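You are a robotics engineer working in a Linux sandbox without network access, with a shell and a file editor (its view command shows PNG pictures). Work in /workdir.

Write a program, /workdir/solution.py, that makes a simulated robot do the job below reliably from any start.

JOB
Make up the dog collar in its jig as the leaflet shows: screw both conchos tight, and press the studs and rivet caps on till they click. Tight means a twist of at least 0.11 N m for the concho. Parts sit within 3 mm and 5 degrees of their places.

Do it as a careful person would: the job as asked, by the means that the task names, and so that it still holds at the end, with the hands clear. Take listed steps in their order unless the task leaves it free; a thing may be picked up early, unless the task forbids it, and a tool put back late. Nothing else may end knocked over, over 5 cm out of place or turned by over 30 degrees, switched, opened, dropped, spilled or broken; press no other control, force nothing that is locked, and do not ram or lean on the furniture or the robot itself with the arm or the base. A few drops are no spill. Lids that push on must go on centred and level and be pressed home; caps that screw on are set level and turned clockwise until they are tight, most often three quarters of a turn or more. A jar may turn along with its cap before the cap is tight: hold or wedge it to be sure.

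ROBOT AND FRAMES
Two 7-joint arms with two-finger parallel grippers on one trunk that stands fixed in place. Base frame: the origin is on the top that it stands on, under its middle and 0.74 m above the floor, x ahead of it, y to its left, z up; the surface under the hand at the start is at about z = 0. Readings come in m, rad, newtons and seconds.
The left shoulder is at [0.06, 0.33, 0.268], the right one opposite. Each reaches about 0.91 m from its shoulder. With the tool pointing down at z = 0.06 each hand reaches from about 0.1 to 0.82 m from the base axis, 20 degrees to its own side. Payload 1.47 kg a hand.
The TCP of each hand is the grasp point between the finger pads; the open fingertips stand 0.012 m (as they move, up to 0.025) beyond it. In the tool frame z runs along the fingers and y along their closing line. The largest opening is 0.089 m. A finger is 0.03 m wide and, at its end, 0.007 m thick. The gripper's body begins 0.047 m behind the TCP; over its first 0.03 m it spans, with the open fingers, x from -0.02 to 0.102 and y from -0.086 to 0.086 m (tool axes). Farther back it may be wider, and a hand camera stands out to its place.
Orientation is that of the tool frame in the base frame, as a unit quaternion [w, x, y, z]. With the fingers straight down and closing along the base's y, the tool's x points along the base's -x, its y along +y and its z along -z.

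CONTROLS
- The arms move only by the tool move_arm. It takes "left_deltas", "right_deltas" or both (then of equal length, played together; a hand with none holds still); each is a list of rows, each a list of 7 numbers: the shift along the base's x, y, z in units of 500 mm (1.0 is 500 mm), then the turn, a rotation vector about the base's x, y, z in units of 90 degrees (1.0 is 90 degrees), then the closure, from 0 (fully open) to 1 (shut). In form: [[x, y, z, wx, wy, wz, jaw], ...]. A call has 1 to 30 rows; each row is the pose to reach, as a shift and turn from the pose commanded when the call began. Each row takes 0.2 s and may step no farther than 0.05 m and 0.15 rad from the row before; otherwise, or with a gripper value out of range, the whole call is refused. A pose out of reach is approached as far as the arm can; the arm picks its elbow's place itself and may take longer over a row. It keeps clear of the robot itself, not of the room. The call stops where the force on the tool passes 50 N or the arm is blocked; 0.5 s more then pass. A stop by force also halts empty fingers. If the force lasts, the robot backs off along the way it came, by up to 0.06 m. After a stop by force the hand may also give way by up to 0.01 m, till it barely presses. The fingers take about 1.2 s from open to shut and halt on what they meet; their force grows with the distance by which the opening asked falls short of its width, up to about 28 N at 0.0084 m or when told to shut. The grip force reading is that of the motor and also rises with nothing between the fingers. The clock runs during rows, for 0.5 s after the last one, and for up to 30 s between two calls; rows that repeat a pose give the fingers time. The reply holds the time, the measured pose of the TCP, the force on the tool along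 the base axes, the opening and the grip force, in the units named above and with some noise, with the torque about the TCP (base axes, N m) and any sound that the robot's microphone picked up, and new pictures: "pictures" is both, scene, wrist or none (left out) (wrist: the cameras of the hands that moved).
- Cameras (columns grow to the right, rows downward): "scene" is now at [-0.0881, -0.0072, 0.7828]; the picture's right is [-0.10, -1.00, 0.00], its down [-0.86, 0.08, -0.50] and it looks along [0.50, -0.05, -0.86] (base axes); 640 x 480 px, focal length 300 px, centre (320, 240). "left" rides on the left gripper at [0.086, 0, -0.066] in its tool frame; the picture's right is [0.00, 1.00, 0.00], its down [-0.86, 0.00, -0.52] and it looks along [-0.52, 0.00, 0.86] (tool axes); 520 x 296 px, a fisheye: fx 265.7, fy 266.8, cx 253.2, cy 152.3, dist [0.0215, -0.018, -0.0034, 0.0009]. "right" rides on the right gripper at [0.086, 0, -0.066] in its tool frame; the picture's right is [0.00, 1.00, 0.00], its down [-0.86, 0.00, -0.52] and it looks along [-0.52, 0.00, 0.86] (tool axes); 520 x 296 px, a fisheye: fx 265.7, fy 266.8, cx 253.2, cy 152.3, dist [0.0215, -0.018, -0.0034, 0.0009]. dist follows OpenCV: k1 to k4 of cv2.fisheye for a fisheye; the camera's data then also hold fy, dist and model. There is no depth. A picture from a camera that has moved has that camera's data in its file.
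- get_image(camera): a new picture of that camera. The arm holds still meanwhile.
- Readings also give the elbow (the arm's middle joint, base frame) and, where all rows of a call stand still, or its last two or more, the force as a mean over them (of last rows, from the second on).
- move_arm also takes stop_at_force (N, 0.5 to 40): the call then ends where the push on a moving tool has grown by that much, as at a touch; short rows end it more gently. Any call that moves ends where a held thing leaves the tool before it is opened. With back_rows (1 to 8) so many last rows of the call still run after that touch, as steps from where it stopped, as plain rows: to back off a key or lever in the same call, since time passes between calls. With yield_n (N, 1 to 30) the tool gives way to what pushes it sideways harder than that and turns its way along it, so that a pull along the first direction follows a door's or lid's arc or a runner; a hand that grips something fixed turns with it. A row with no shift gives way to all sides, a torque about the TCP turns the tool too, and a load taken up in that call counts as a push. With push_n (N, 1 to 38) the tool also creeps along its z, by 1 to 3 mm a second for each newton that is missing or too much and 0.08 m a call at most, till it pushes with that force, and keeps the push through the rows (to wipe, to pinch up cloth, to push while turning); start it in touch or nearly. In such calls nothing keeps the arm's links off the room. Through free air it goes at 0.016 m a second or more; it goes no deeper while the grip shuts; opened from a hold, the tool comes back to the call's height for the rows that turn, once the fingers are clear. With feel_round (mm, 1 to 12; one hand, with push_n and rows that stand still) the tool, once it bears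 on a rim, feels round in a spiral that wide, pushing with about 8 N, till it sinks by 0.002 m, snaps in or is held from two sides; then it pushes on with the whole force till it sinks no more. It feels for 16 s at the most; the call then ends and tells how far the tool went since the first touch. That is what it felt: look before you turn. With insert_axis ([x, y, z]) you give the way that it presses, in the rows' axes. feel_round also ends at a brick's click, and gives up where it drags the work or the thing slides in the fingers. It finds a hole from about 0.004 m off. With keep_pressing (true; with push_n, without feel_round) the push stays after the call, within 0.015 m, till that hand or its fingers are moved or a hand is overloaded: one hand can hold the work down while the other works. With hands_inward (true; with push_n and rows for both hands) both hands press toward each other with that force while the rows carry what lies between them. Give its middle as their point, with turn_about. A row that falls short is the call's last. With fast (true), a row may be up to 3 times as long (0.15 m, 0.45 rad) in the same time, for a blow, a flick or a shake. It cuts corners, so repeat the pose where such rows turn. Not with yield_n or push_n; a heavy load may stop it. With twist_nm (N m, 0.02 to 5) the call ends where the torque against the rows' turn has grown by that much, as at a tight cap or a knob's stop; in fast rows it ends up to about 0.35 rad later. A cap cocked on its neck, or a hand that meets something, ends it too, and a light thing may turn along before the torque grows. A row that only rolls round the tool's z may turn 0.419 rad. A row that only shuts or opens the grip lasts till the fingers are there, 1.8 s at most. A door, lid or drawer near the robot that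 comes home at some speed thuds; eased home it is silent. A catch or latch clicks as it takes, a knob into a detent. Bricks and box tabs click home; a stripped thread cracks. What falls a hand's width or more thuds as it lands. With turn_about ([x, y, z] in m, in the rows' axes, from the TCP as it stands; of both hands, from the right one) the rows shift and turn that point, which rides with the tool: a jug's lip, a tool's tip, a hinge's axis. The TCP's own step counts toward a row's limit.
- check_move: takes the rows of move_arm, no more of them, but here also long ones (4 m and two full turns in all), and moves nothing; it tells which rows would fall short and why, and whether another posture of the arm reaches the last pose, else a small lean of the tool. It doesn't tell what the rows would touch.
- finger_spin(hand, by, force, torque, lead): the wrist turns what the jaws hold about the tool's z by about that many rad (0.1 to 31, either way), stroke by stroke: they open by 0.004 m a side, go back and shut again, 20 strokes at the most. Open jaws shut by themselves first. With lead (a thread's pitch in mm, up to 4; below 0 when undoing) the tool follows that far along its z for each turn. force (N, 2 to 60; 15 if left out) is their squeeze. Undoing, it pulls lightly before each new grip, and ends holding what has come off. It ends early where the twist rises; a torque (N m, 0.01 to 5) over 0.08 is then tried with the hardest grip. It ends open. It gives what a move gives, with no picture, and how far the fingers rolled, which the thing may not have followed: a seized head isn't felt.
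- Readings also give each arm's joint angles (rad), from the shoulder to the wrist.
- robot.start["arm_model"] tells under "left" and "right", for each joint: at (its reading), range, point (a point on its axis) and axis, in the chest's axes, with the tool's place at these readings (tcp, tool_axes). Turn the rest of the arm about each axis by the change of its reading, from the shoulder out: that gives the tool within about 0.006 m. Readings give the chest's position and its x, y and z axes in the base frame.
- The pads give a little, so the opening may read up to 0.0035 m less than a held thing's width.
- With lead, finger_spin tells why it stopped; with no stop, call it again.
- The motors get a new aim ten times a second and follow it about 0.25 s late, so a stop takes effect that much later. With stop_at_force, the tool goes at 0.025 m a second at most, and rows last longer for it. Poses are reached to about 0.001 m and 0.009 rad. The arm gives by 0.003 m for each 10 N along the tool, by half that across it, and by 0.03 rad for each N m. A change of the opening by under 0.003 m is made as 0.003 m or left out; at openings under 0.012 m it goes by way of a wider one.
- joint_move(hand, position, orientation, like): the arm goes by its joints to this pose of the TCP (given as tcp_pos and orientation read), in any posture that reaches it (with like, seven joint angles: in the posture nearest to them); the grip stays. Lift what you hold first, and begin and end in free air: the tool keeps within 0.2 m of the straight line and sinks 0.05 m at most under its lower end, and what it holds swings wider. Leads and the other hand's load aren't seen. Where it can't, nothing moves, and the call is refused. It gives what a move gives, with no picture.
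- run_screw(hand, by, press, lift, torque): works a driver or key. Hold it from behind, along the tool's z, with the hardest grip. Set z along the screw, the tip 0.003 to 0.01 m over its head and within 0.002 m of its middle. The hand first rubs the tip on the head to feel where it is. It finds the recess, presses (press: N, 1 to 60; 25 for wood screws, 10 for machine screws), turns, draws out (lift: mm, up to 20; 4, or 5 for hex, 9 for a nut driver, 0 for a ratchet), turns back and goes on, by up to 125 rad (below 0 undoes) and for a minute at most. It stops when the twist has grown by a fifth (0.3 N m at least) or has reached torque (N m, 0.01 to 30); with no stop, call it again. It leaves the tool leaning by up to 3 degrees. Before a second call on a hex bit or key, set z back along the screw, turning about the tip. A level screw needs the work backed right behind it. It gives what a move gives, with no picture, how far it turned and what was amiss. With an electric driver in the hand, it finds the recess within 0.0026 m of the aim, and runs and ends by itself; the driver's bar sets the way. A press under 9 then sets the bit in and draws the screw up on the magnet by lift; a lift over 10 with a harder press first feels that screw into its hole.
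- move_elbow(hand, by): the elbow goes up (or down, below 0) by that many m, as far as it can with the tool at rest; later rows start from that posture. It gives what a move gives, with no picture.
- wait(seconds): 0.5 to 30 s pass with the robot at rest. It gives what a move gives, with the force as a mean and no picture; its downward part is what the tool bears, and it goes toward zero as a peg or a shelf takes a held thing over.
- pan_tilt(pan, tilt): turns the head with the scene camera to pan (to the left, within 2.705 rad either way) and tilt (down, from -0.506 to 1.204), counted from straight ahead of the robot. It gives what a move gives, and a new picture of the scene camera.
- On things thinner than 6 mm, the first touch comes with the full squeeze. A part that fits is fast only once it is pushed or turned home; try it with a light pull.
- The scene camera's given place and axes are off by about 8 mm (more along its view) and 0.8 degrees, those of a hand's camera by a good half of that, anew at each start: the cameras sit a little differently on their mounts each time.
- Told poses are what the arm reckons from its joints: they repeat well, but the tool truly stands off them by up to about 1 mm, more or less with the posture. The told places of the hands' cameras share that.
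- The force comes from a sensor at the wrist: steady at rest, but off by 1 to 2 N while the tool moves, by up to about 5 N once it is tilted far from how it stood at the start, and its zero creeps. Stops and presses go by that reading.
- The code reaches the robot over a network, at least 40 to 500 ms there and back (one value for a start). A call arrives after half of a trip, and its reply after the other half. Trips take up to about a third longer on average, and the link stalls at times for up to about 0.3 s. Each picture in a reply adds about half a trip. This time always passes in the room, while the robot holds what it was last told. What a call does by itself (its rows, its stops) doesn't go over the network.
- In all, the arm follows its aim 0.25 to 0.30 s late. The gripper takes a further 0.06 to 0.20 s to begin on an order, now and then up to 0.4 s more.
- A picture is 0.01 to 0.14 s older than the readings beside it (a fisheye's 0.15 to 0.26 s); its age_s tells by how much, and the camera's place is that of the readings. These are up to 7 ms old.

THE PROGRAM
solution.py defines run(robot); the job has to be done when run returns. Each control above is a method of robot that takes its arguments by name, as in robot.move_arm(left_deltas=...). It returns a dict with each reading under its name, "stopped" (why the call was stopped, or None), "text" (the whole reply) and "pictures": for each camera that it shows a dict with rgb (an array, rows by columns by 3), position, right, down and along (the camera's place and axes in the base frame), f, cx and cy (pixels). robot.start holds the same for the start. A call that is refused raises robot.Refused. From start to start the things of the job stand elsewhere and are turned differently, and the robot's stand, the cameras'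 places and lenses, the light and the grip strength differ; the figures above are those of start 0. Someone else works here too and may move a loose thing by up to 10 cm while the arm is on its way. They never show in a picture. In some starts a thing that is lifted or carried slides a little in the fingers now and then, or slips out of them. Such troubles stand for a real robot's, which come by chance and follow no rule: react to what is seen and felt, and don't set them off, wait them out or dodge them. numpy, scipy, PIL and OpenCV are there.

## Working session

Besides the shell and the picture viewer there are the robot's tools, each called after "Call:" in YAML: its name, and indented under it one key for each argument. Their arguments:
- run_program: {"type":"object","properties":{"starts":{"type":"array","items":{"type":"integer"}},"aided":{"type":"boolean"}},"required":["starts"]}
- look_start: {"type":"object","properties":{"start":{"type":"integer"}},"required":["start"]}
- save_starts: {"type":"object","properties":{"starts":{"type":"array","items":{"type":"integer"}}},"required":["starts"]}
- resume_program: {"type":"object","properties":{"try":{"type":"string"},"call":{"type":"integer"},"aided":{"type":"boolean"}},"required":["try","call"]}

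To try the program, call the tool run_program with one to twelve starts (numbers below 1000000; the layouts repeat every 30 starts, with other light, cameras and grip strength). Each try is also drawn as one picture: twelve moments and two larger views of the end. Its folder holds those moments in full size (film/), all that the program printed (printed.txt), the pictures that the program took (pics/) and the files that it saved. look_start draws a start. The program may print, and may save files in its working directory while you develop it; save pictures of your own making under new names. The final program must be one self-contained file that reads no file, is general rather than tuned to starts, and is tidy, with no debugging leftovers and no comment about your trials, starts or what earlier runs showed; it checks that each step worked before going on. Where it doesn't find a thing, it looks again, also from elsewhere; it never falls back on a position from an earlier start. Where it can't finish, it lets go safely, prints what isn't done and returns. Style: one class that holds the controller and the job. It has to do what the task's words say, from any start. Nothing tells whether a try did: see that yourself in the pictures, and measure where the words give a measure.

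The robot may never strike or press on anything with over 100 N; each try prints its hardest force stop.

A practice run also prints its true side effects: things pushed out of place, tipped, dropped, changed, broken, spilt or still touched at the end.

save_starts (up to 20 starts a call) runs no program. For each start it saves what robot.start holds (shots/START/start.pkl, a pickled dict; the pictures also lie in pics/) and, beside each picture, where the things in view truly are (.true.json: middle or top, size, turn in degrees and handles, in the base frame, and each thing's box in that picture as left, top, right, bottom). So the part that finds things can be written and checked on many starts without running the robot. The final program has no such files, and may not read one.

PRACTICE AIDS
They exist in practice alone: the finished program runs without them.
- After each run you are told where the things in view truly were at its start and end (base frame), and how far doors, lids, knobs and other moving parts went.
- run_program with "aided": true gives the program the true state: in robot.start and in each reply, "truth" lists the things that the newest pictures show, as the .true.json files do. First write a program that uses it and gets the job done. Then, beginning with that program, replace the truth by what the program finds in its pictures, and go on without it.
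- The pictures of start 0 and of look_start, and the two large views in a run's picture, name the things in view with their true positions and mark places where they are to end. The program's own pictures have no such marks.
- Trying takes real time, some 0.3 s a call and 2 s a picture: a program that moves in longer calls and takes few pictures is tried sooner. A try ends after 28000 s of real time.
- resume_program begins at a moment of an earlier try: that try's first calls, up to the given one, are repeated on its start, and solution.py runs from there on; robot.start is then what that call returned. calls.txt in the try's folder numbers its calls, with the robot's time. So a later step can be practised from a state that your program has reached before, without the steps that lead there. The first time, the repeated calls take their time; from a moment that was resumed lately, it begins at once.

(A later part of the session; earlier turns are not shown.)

```bash
cd /workdir && mkdir -p view && python3 -c "
import cv2, numpy as np
ims=[cv2.imread(f'shots/{s}/pics/000_scene.png') for s in range(12)]
g=np.vstack([np.hstack(ims[i*3:i*3+3]) for i in range(4)])
cv2.imwrite('view/scenes0.png',g)
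im=cv2.imread('shots/1/pics/000_scene.png')
cv2.imwrite('view/s1.png',cv2.resize(im[100:300,220:470],None,fx=5,fy=5,interpolation=cv2.INTER_CUBIC))
"
```

```text
(no output)
```

View /workdir/view/scenes0.png

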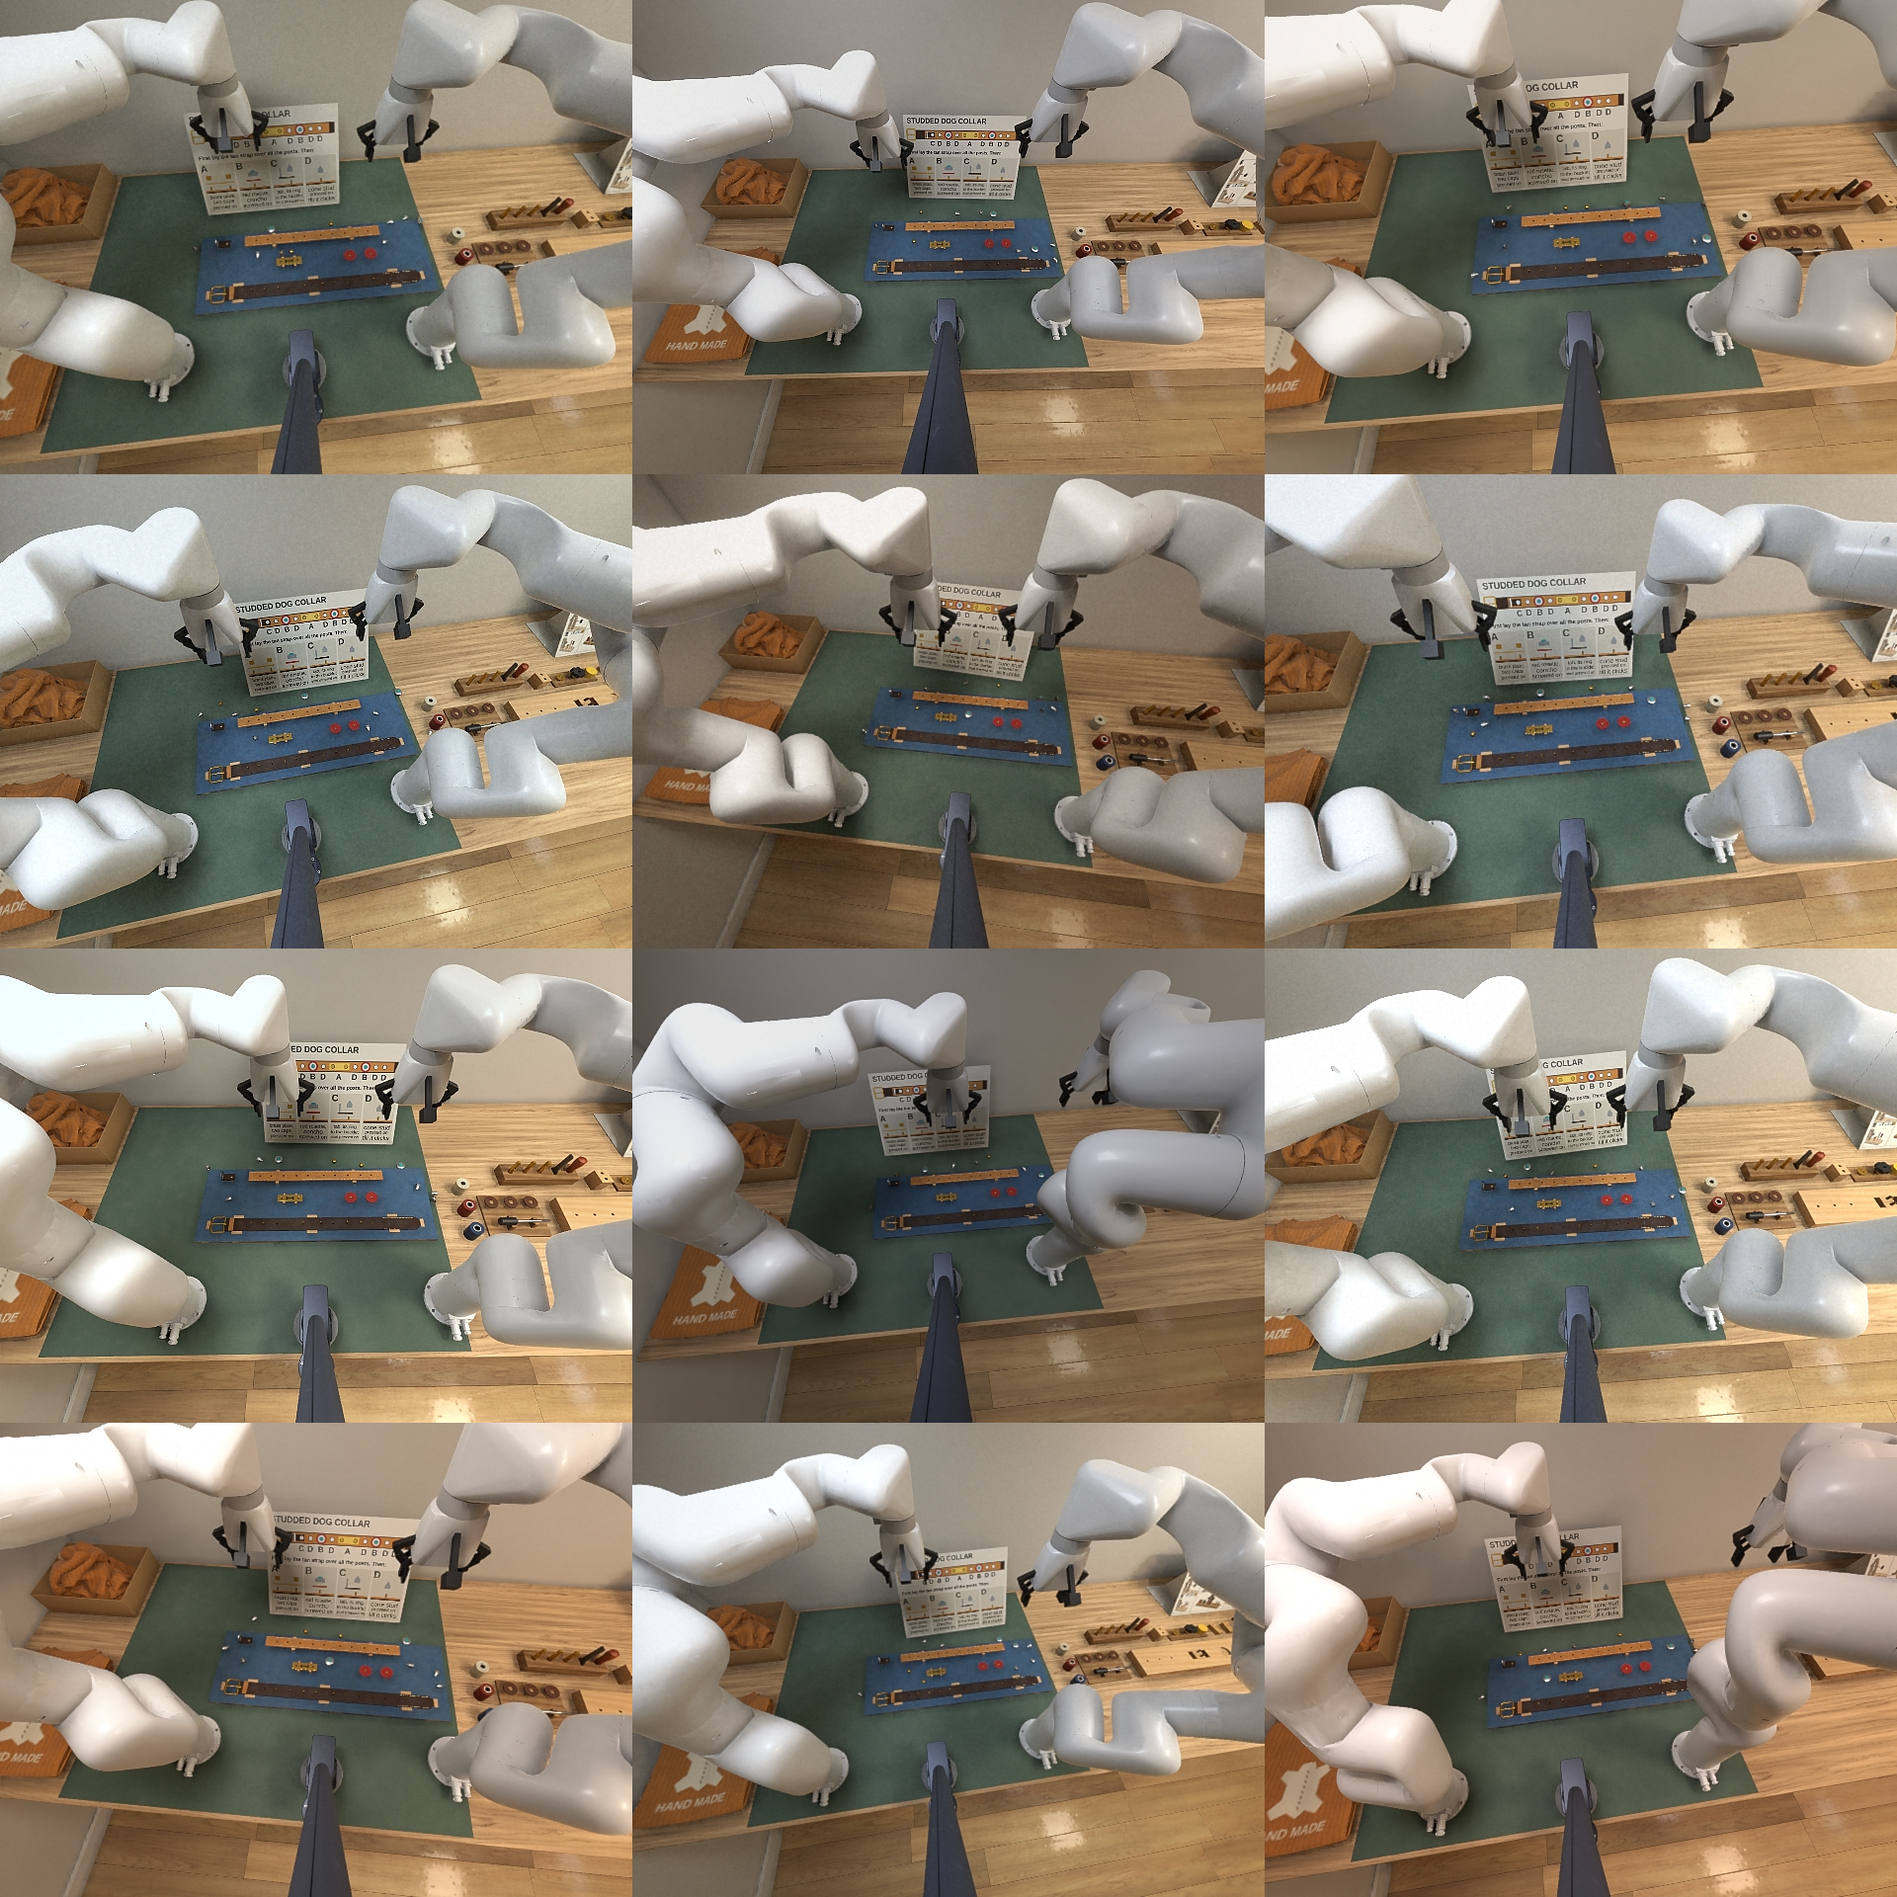

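View /workdir/view/s1.png

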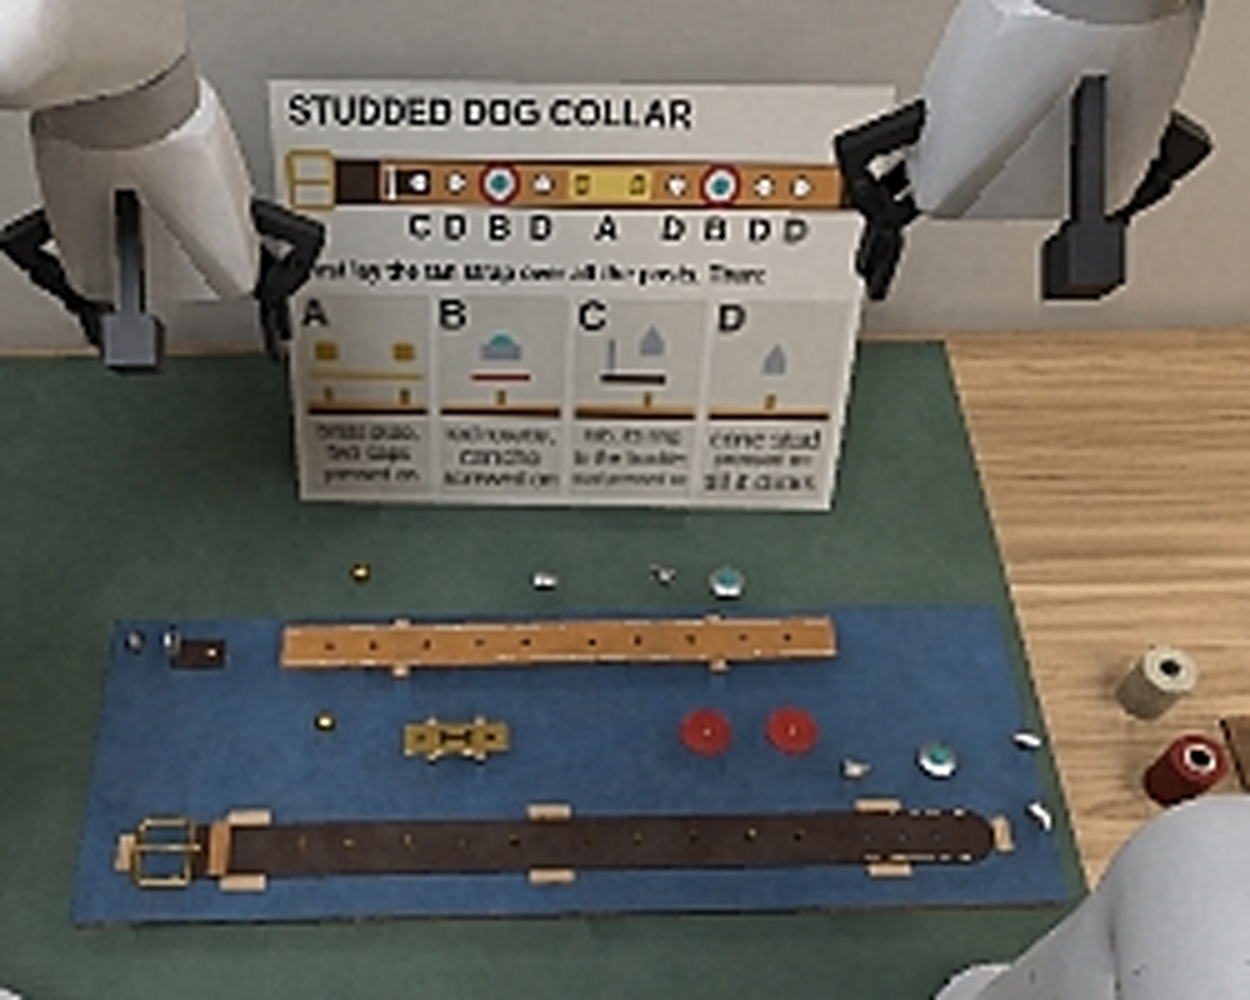

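```bash
cd /workdir && mkdir -p dev && cat > solution.py <<'EOF'
import numpy as np, pickle, os, sys, time
from scipy.spatial.transform import Rotation as Rot

def quat2R(q): return Rot.from_quat([q[1],q[2],q[3],q[0]]).as_matrix()
DOWN=np.diag([-1.,1,-1])
def Rz(a): return Rot.from_rotvec([0,0,a]).as_matrix()
def Ry(a): return Rot.from_rotvec([0,a,0]).as_matrix()
class X:
    def __init__(s,r):
        s.r=r; s.o=r.start; s.jaw={'left':0,'right':0}; s.log=[]
    def pose(s,h): return np.array(s.o[h+'_tcp_pos']), quat2R(s.o[h+'_orientation'])
    def go(s,h,p,R=None,jaw=None,**kw):
        p0,R0=s.pose(h)
        if R is None: R=R0
        if jaw is not None: s.jaw[h]=jaw
        d=np.array(p)-p0; w=Rot.from_matrix(R@R0.T).as_rotvec()
        n=int(max(1,np.ceil(np.linalg.norm(d)/0.04),np.ceil(np.linalg.norm(w)/0.13)))
        rows=[list(d*(i+1)/n/0.5)+list(w*(i+1)/n/(np.pi/2))+[s.jaw[h]] for i in range(n)]
        t=time.time()
        s.o=s.r.move_arm(**{h+'_deltas':rows},**kw)
        p1,R1=s.pose(h)
        print('go',h,np.round(p,4),'err',np.round((p1-p)*1000,2),np.round(Rot.from_matrix(R1@R.T).as_rotvec(),4),'t',s.o['time'],s.o['stopped'],'real',round(time.time()-t,2))
    def pic(s,c,tag):
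        t=time.time()
        o=s.r.get_image(camera=c)
        print('pic',tag,list(o.keys()) if not s.log else '',round(time.time()-t,2))
        if not s.log: print(o['text'])
        s.log.append((tag,c,dict(s.o,pictures=None),o))
def run(robot):
    print(os.getcwd(), sys.version, os.listdir('.'), os.path.exists('/workdir/dev'), os.cpu_count())
    print([a for a in dir(robot) if not a.startswith('_')])
    x=X(robot)
    x.go('left',[0.3,0.35,0.28],DOWN)
    print(x.o['text'])
    x.go('right',[0.33,-0.05,0.25],DOWN); x.pic('right','high')
    x.go('right',[0.33,-0.05,0.15],DOWN); x.pic('right','mid')
    x.go('right',[0.26,-0.05,0.08],DOWN); x.pic('right','posts')
    x.go('right',[0.24,-0.05,0.05],DOWN); x.pic('right','posts')
    x.go('right',[0.24,0.1,0.08],DOWN); x.pic('right','posts')
    x.go('right',[0.32,0.02,0.06],DOWN); x.pic('right','plate')
    x.go('right',[0.39,0.02,0.06],DOWN); x.pic('right','strap')
    x.go('right',[0.43,0.06,0.05],DOWN); x.pic('right','concho')
    x.go('right',[0.32,-0.18,0.06],DOWN); x.pic('right','rosette')
    x.go('right',[0.35,-0.27,0.05],DOWN); x.pic('right','stud')
    x.go('right',[0.35,-0.27,0.05],DOWN,jaw=1);x.go('right',[0.35,-0.27,0.05],DOWN,jaw=1); x.pic('right','stud')
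    x.go('right',[0.43,-0.37,0.06],DOWN,jaw=0.7); x.pic('right','concho2')
    x.go('right',[0.3,-0.3,0.25],DOWN)
    x.go('left',[0.38,0.21,0.08],DOWN); x.pic('left','tab')
    x.go('left',[0.36,0.21,0.07],Rz(np.pi/2)@DOWN); x.pic('left','tab')
    x.go('left',[0.36,0.21,0.07],Rz(-np.pi/4)@DOWN); x.pic('left','tab')
    x.go('left',[0.25,0.18,0.06],DOWN); x.pic('left','buckle')
    x.go('left',[0.3,0.06,0.25],DOWN)
    x.go('left',[0.33,0.06,0.2],Ry(-0.7)@DOWN); x.pic('left','leaflet')
    pickle.dump(x.log,open('log.pkl','wb'))
EOF
```

```text
(no output)
```

Call:
run_program:
  starts: [0]
  aided: true

```text
start 0: the program ran to its end; ended at 43 s after 38 calls; force stops 0; side effects: none; picture: runs/004_start0/film.png
truly, at the start (base frame, m): tan face strap middle [0.363, -0.055, 0.024], turned -90.0 degrees; brass collar plate middle [0.288, 0.02, 0.022], turned -90.0 degrees; red rosette middle [0.288, -0.155, 0.023], turned -90.0 degrees; red rosette middle [0.288, -0.215, 0.023], turned -90.0 degrees; lead ring tab middle [0.361, 0.207, 0.036], turned -90.0 degrees; rivet cap middle [0.412, -0.116, 0.006], turned 85.0 degrees; rivet cap middle [0.32, 0.012, 0.018], turned 167.0 degrees; concho middle [0.412, 0.069, 0.007], turned -167.0 degrees; concho middle [0.393, -0.396, 0.013], turned 108.0 degrees; cone stud middle [0.365, 0.292, 0.006], turned 19.0 degrees; cone stud middle [0.321, 0.04, 0.019], turned -9.0 degrees; cone stud middle [0.317, 0.109, 0.019], turned 178.0 degrees; cone stud middle [0.408, -0.35, 0.007], turned 123.0 degrees; cone stud middle [0.391, -0.294, 0.019], turned 97.0 degrees; cone stud middle [0.325, -0.267, 0.019], turned -73.0 degrees; collar leaflet middle [0.565, 0.056, 0.133], turned -89.0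 degrees
truly, at the end (base frame, m): tan face strap middle [0.363, -0.055, 0.024], turned -90.0 degrees; brass collar plate middle [0.288, 0.02, 0.022], turned -90.0 degrees; red rosette middle [0.288, -0.155, 0.023], turned -90.0 degrees; red rosette middle [0.288, -0.215, 0.023], turned -90.0 degrees; lead ring tab middle [0.361, 0.207, 0.036], turned -90.0 degrees; rivet cap middle [0.412, -0.116, 0.006], turned 85.0 degrees; rivet cap middle [0.32, 0.012, 0.018], turned 167.0 degrees; concho middle [0.412, 0.069, 0.007], turned -167.0 degrees; concho middle [0.393, -0.396, 0.013], turned 108.0 degrees; cone stud middle [0.365, 0.292, 0.006], turned 19.0 degrees; cone stud middle [0.321, 0.04, 0.019], turned -9.0 degrees; cone stud middle [0.317, 0.109, 0.019], turned 178.0 degrees; cone stud middle [0.408, -0.35, 0.007], turned 123.0 degrees; cone stud middle [0.391, -0.294, 0.019], turned 97.0 degrees; cone stud middle [0.325, -0.267, 0.019], turned -73.0 degrees; collar board middle [0.28, -0.055, 0.013], turned -90.0 degrees
ripper_force: 0.1
right_joint angles: [1.325, -0.689, -0.782, 2.224, -0.469, 1.461, -2.414]
right_elbow: [0.057, -0.4918, 0.518]
left joints allow a turn about the tool's z of: [1.571, -6.283]
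chest position: [0.0001, 0.0, 0.268]
chest axes: [[1.0, 0.0, 0.0], [0.0, 1.0, 0.0], [0.0, 0.0, 1.0]]
head pan, tilt: [-0.099, 1.042]
go right [ 0.33 -0.05  0.25] err [-0.1  0.4  0.3] [-0.004 -0.002 -0.002] t 4.8 None real 1.23
pic high ['stopped', 'text', 'taken', 'truth', 'pictures'] 0.78
taken
go right [ 0.33 -0.05  0.15] err [ 0.2 -1.4  0.1] [ 0.002  0.004 -0.002] t 6.3 None real 0.87
pic mid  0.71
go right [ 0.26 -0.05  0.08] err [ 0.   0.5 -0.3] [0.002 0.    0.   ] t 7.8 None real 0.92
pic posts  0.63
go right [ 0.24 -0.05  0.05] err [0.4 0.8 0. ] [-0.002  0.     0.006] t 8.8 None real 0.66
pic posts  0.64
go right [0.24 0.1  0.08] err [-1.4 -0.1  0.1] [ 0.002 -0.008  0.   ] t 10.6 None real 1.13
pic posts  0.69
go right [0.32 0.02 0.06] err [ 0.4  0.1 -0.4] [ 0.004  0.004 -0.004] t 12.1 None real 0.9
pic plate  0.87
go right [0.39 0.02 0.06] err [ 0.4 -0.4  0.1] [-0.006  0.004  0.006] t 13.3 None real 0.79
pic strap  0.79
go right [0.43 0.06 0.05] err [ 0.6  0.6 -0.1] [ 0.     0.002 -0.004] t 14.6 None real 0.83
pic concho  0.75
go right [ 0.32 -0.18  0.06] err [-1.5 -0.4  0.1] [ 0.004 -0.004 -0.002] t 16.9 None real 1.48
pic rosette  0.7
go right [ 0.35 -0.27  0.05] err [ 0.7 -0.5 -0.1] [ 0.002 -0.002  0.002] t 18.5 None real 1.04
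pic stud  0.8
go right [ 0.35 -0.27  0.05] err [-0.1 -0.1 -0.1] [-0.006 -0.002  0.004] t 20.1 None real 1.08
go right [ 0.35 -0.27  0.05] err [-0.3  0.2 -0.3] [ 0.002 -0.002 -0.006] t 21.0 None real 0.64
pic stud  0.77
go right [ 0.43 -0.37  0.06] err [ 0.6 -0.1  0.6] [0.    0.008 0.   ] t 22.6 None real 1.11
pic concho2  0.73
go right [ 0.3  -0.3   0.25] err [-0.3 -0.6 -0.6] [-0.008 -0.008  0.002] t 24.9 None real 1.41
go left [0.38 0.21 0.08] err [-0.9  0.5  0.1] [0.004 0.004 0.002] t 26.9 None real 1.58
pic tab  0.71
go left [0.36 0.21 0.07] err [ 0.6 -0.3  0. ] [ 0.0057 -0.0057  0.    ] t 30.5 None real 2.27
pic tab  0.78
go left [0.36 0.21 0.07] err [ 0.2 -0.5 -0.2] [ 0.0034  0.0029 -0.0031] t 35.2 None real 2.99
pic tab  0.7
go left [0.25 0.18 0.06] err [-1.   0.5 -0.1] [0.004 0.    0.   ] t 38.2 None real 1.93
pic buckle  0.95
go left [0.3  0.06 0.25] err [-0.5  0.2  0.2] [ 0.002 -0.004  0.   ] t 40.3 None real 1.36
go left [0.33 0.06 0.2 ] err [ 0.9 -0.6  0.3] [-0.0082 -0.0023 -0.0009] t 42.3 None real 1.34
pic leaflet  0.76
```

```bash
cd /workdir && ls runs/004_start0 runs/004_start0/* && head -40 runs/004_start0/printed.txt && cat runs/004_start0/calls.txt | head -20; ls
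```

```text
runs/004_start0/calls.txt
runs/004_start0/film.png
runs/004_start0/log.pkl
runs/004_start0/printed.txt
runs/004_start0/solution.py

runs/004_start0:
calls.txt
film
film.png
log.pkl
pics
printed.txt
solution.py

runs/004_start0/film:
00_0s.png
01_6s.png
02_6s.png
03_12s.png
04_19s.png
05_19s.png
06_25s.png
07_25s.png
08_31s.png
09_38s.png
10_38s.png
11_43s.png

runs/004_start0/pics:
000_left.json
000_left.png
000_right.json
000_right.png
000_scene.json
000_scene.png
003_right.json
003_right.png
006_right.json
006_right.png
008_right.json
008_right.png
010_right.json
010_right.png
012_right.json
012_right.png
015_right.json
015_right.png
017_right.json
017_right.png
019_right.json
019_right.png
021_right.json
021_right.png
024_right.json
024_right.png
027_right.json
027_right.png
029_right.json
029_right.png
033_left.json
033_left.png
036_left.json
036_left.png
038_left.json
038_left.png
041_left.json
041_left.png
044_left.json
044_left.png
/workdir/runs/004_start0 3.13.15 (main, Aug  5 2026, 12:25:43) [GCC 15.3.0] ['.link', 'solution.py', 'printed.txt', 'pics'] True 2
['Refused', 'start']
go left [0.3  0.35 0.28] err [ 1.  -0.3  0.6] [0. 0. 0.] t 3.0 None real 1.95
time: 3.0
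left_tcp_pos: [0.301, 0.3497, 0.2806]
left_orientation: [0.0, 0.0, 1.0, 0.0]
left_wrist_force: [0.1, 0.0, 0.2]
left_torque: [0.01, 0.02, 0.0]
left_width: 0.0888
left_gripper_force: 0.1
left_joint angles: [0.379, -0.901, -0.312, 2.557, -0.244, 1.464, -2.934]
left_elbow: [-0.1191, 0.4182, 0.489]
right_tcp_pos: [0.398, -0.237, 0.3021]
right_orientation: [0.0, 0.001, 1.0, 0.0]
right_wrist_force: [-0.1, 0.0, -0.1]
right_torque: [-0.01, -0.02, 0.0]
right_width: 0.0888
right_gripper_force: 0.1
right_joint angles: [1.325, -0.689, -0.782, 2.224, -0.469, 1.461, -2.414]
right_elbow: [0.057, -0.4918, 0.518]
left joints allow a turn about the tool's z of: [1.571, -6.283]
chest position: [0.0001, 0.0, 0.268]
chest axes: [[1.0, 0.0, 0.0], [0.0, 1.0, 0.0], [0.0, 0.0, 1.0]]
head pan, tilt: [-0.099, 1.042]
go right [ 0.33 -0.05  0.25] err [-0.1  0.4  0.3] [-0.004 -0.002 -0.002] t 4.8 None real 1.23
pic high ['stopped', 'text', 'taken', 'truth', 'pictures'] 0.78
taken
go right [ 0.33 -0.05  0.15] err [ 0.2 -1.4  0.1] [ 0.002  0.004 -0.002] t 6.3 None real 0.87
pic mid  0.71
go right [ 0.26 -0.05  0.08] err [ 0.   0.5 -0.3] [0.002 0.    0.   ] t 7.8 None real 0.92
pic posts  0.63
go right [ 0.24 -0.05  0.05] err [0.4 0.8 0. ] [-0.002  0.     0.006] t 8.8 None real 0.66
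pic posts  0.64
go right [0.24 0.1  0.08] err [-1.4 -0.1  0.1] [ 0.002 -0.008  0.   ] t 10.6 None real 1.13
pic posts  0.69
go right [0.32 0.02 0.06] err [ 0.4  0.1 -0.4] [ 0.004  0.004 -0.004] t 12.1 None real 0.9
pic plate  0.87
go right [0.39 0.02 0.06] err [ 0.4 -0.4  0.1] [-0.006  0.004  0.006] t 13.3 None real 0.79
pic strap  0.79
go right [0.43 0.06 0.05] err [ 0.6  0.6 -0.1] [ 0.     0.002 -0.004] t 14.6 None real 0.83
1 3.0 s move_arm
2 4.8 s move_arm
3 5.0 s get_image
4 6.3 s move_arm
5 6.4 s get_image
6 7.8 s move_arm
7 7.9 s get_image
8 8.8 s move_arm
9 8.9 s get_image
10 10.6 s move_arm
11 10.8 s get_image
12 12.1 s move_arm
13 12.2 s get_image
14 13.3 s move_arm
15 13.5 s get_image
16 14.6 s move_arm
17 14.8 s get_image
18 16.9 s move_arm
19 17.0 s get_image
20 18.5 s move_arm
dev
pics
runs
shots
solution.py
start0
view
```

View /workdir/runs/004_start0/film.png

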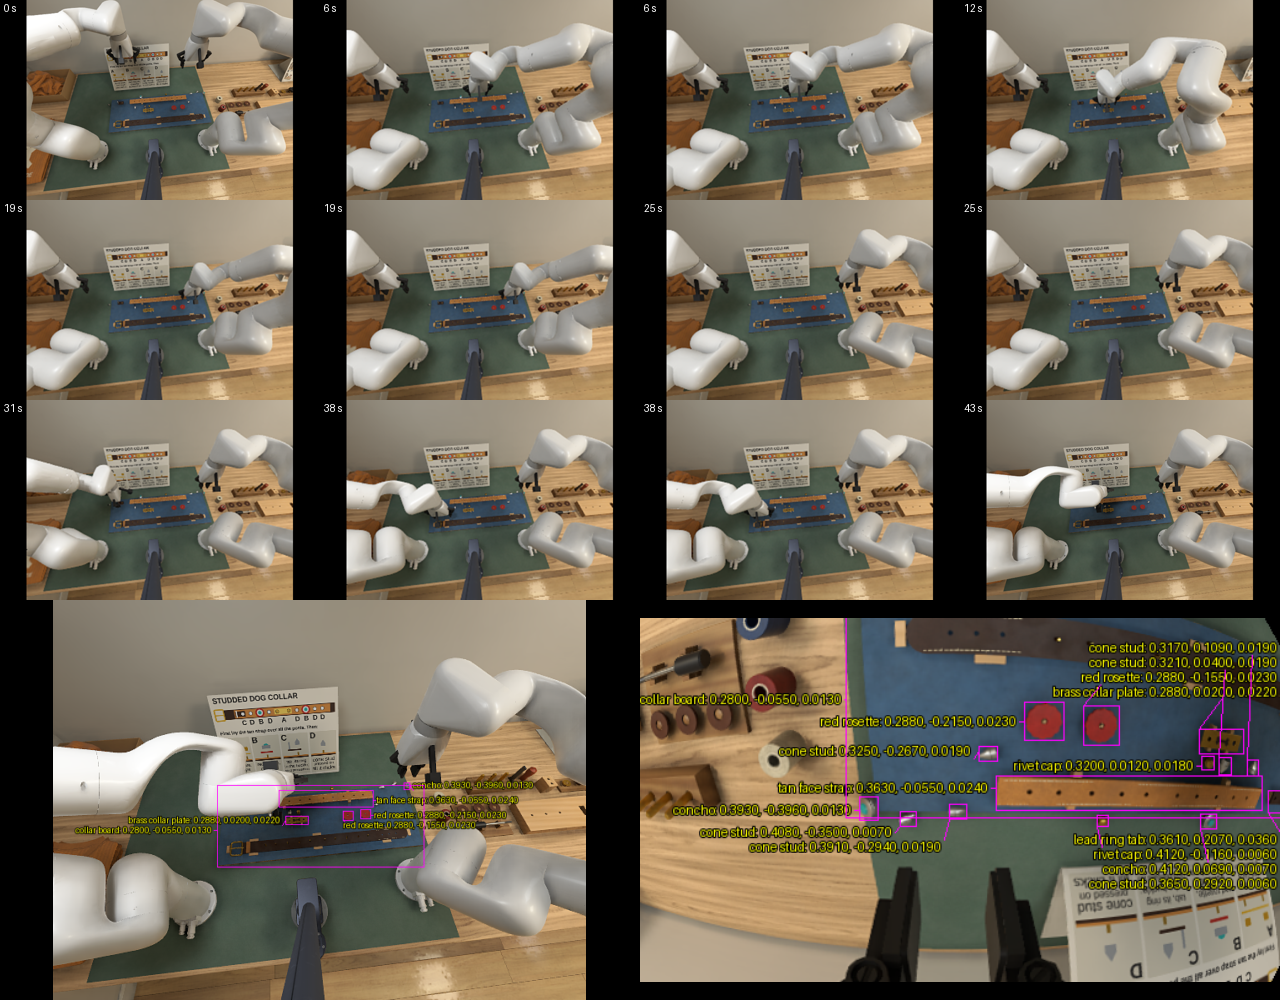

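```bash
cd /workdir && cat > dev/mont.py <<'EOF'
import sys,cv2,numpy as np,os
def mont(files,out,cols=2,scale=2,crop=None):
    ims=[]
    for f in files:
        im=cv2.imread(f) if isinstance(f,str) else f.copy()
        if crop: im=im[crop[1]:crop[3],crop[0]:crop[2]]
        im=cv2.resize(im,None,fx=scale,fy=scale,interpolation=cv2.INTER_CUBIC)
        if isinstance(f,str): cv2.putText(im,os.path.basename(f)[:-4],(3,14),0,0.5,(0,255,255),1)
        ims.append(im)
    H=max(i.shape[0] for i in ims);W=max(i.shape[1] for i in ims)
    ims=[cv2.copyMakeBorder(i,0,H-i.shape[0]+2,0,W-i.shape[1]+2,cv2.BORDER_CONSTANT) for i in ims]
    while len(ims)%cols: ims.append(np.zeros_like(ims[0]))
    cv2.imwrite(out,np.vstack([np.hstack(ims[i:i+cols]) for i in range(0,len(ims),cols)]))
if __name__=='__main__':
    out,cols,scale=sys.argv[1],int(sys.argv[2]),float(sys.argv[3])
    a=sys.argv[4:];crop=None
    if ',' in a[0]: crop=[int(v) for v in a[0].split(',')];a=a[1:]
    mont(a,out,cols,scale,crop)
EOF
P=runs/004_start0/pics; python3 dev/mont.py view/a.png 2 1.8 $P/003_right.png $P/006_right.png $P/008_right.png $P/010_right.png $P/012_right.png $P/015_right.png
python3 dev/mont.py view/b.png 2 1.8 $P/017_right.png $P/019_right.png $P/021_right.png $P/024_right.png $P/027_right.png $P/029_right.png
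python3 dev/mont.py view/c.png 2 1.8 $P/033_left.png $P/036_left.png $P/038_left.png $P/041_left.png $P/044_left.png
```

```text
(no output)
```

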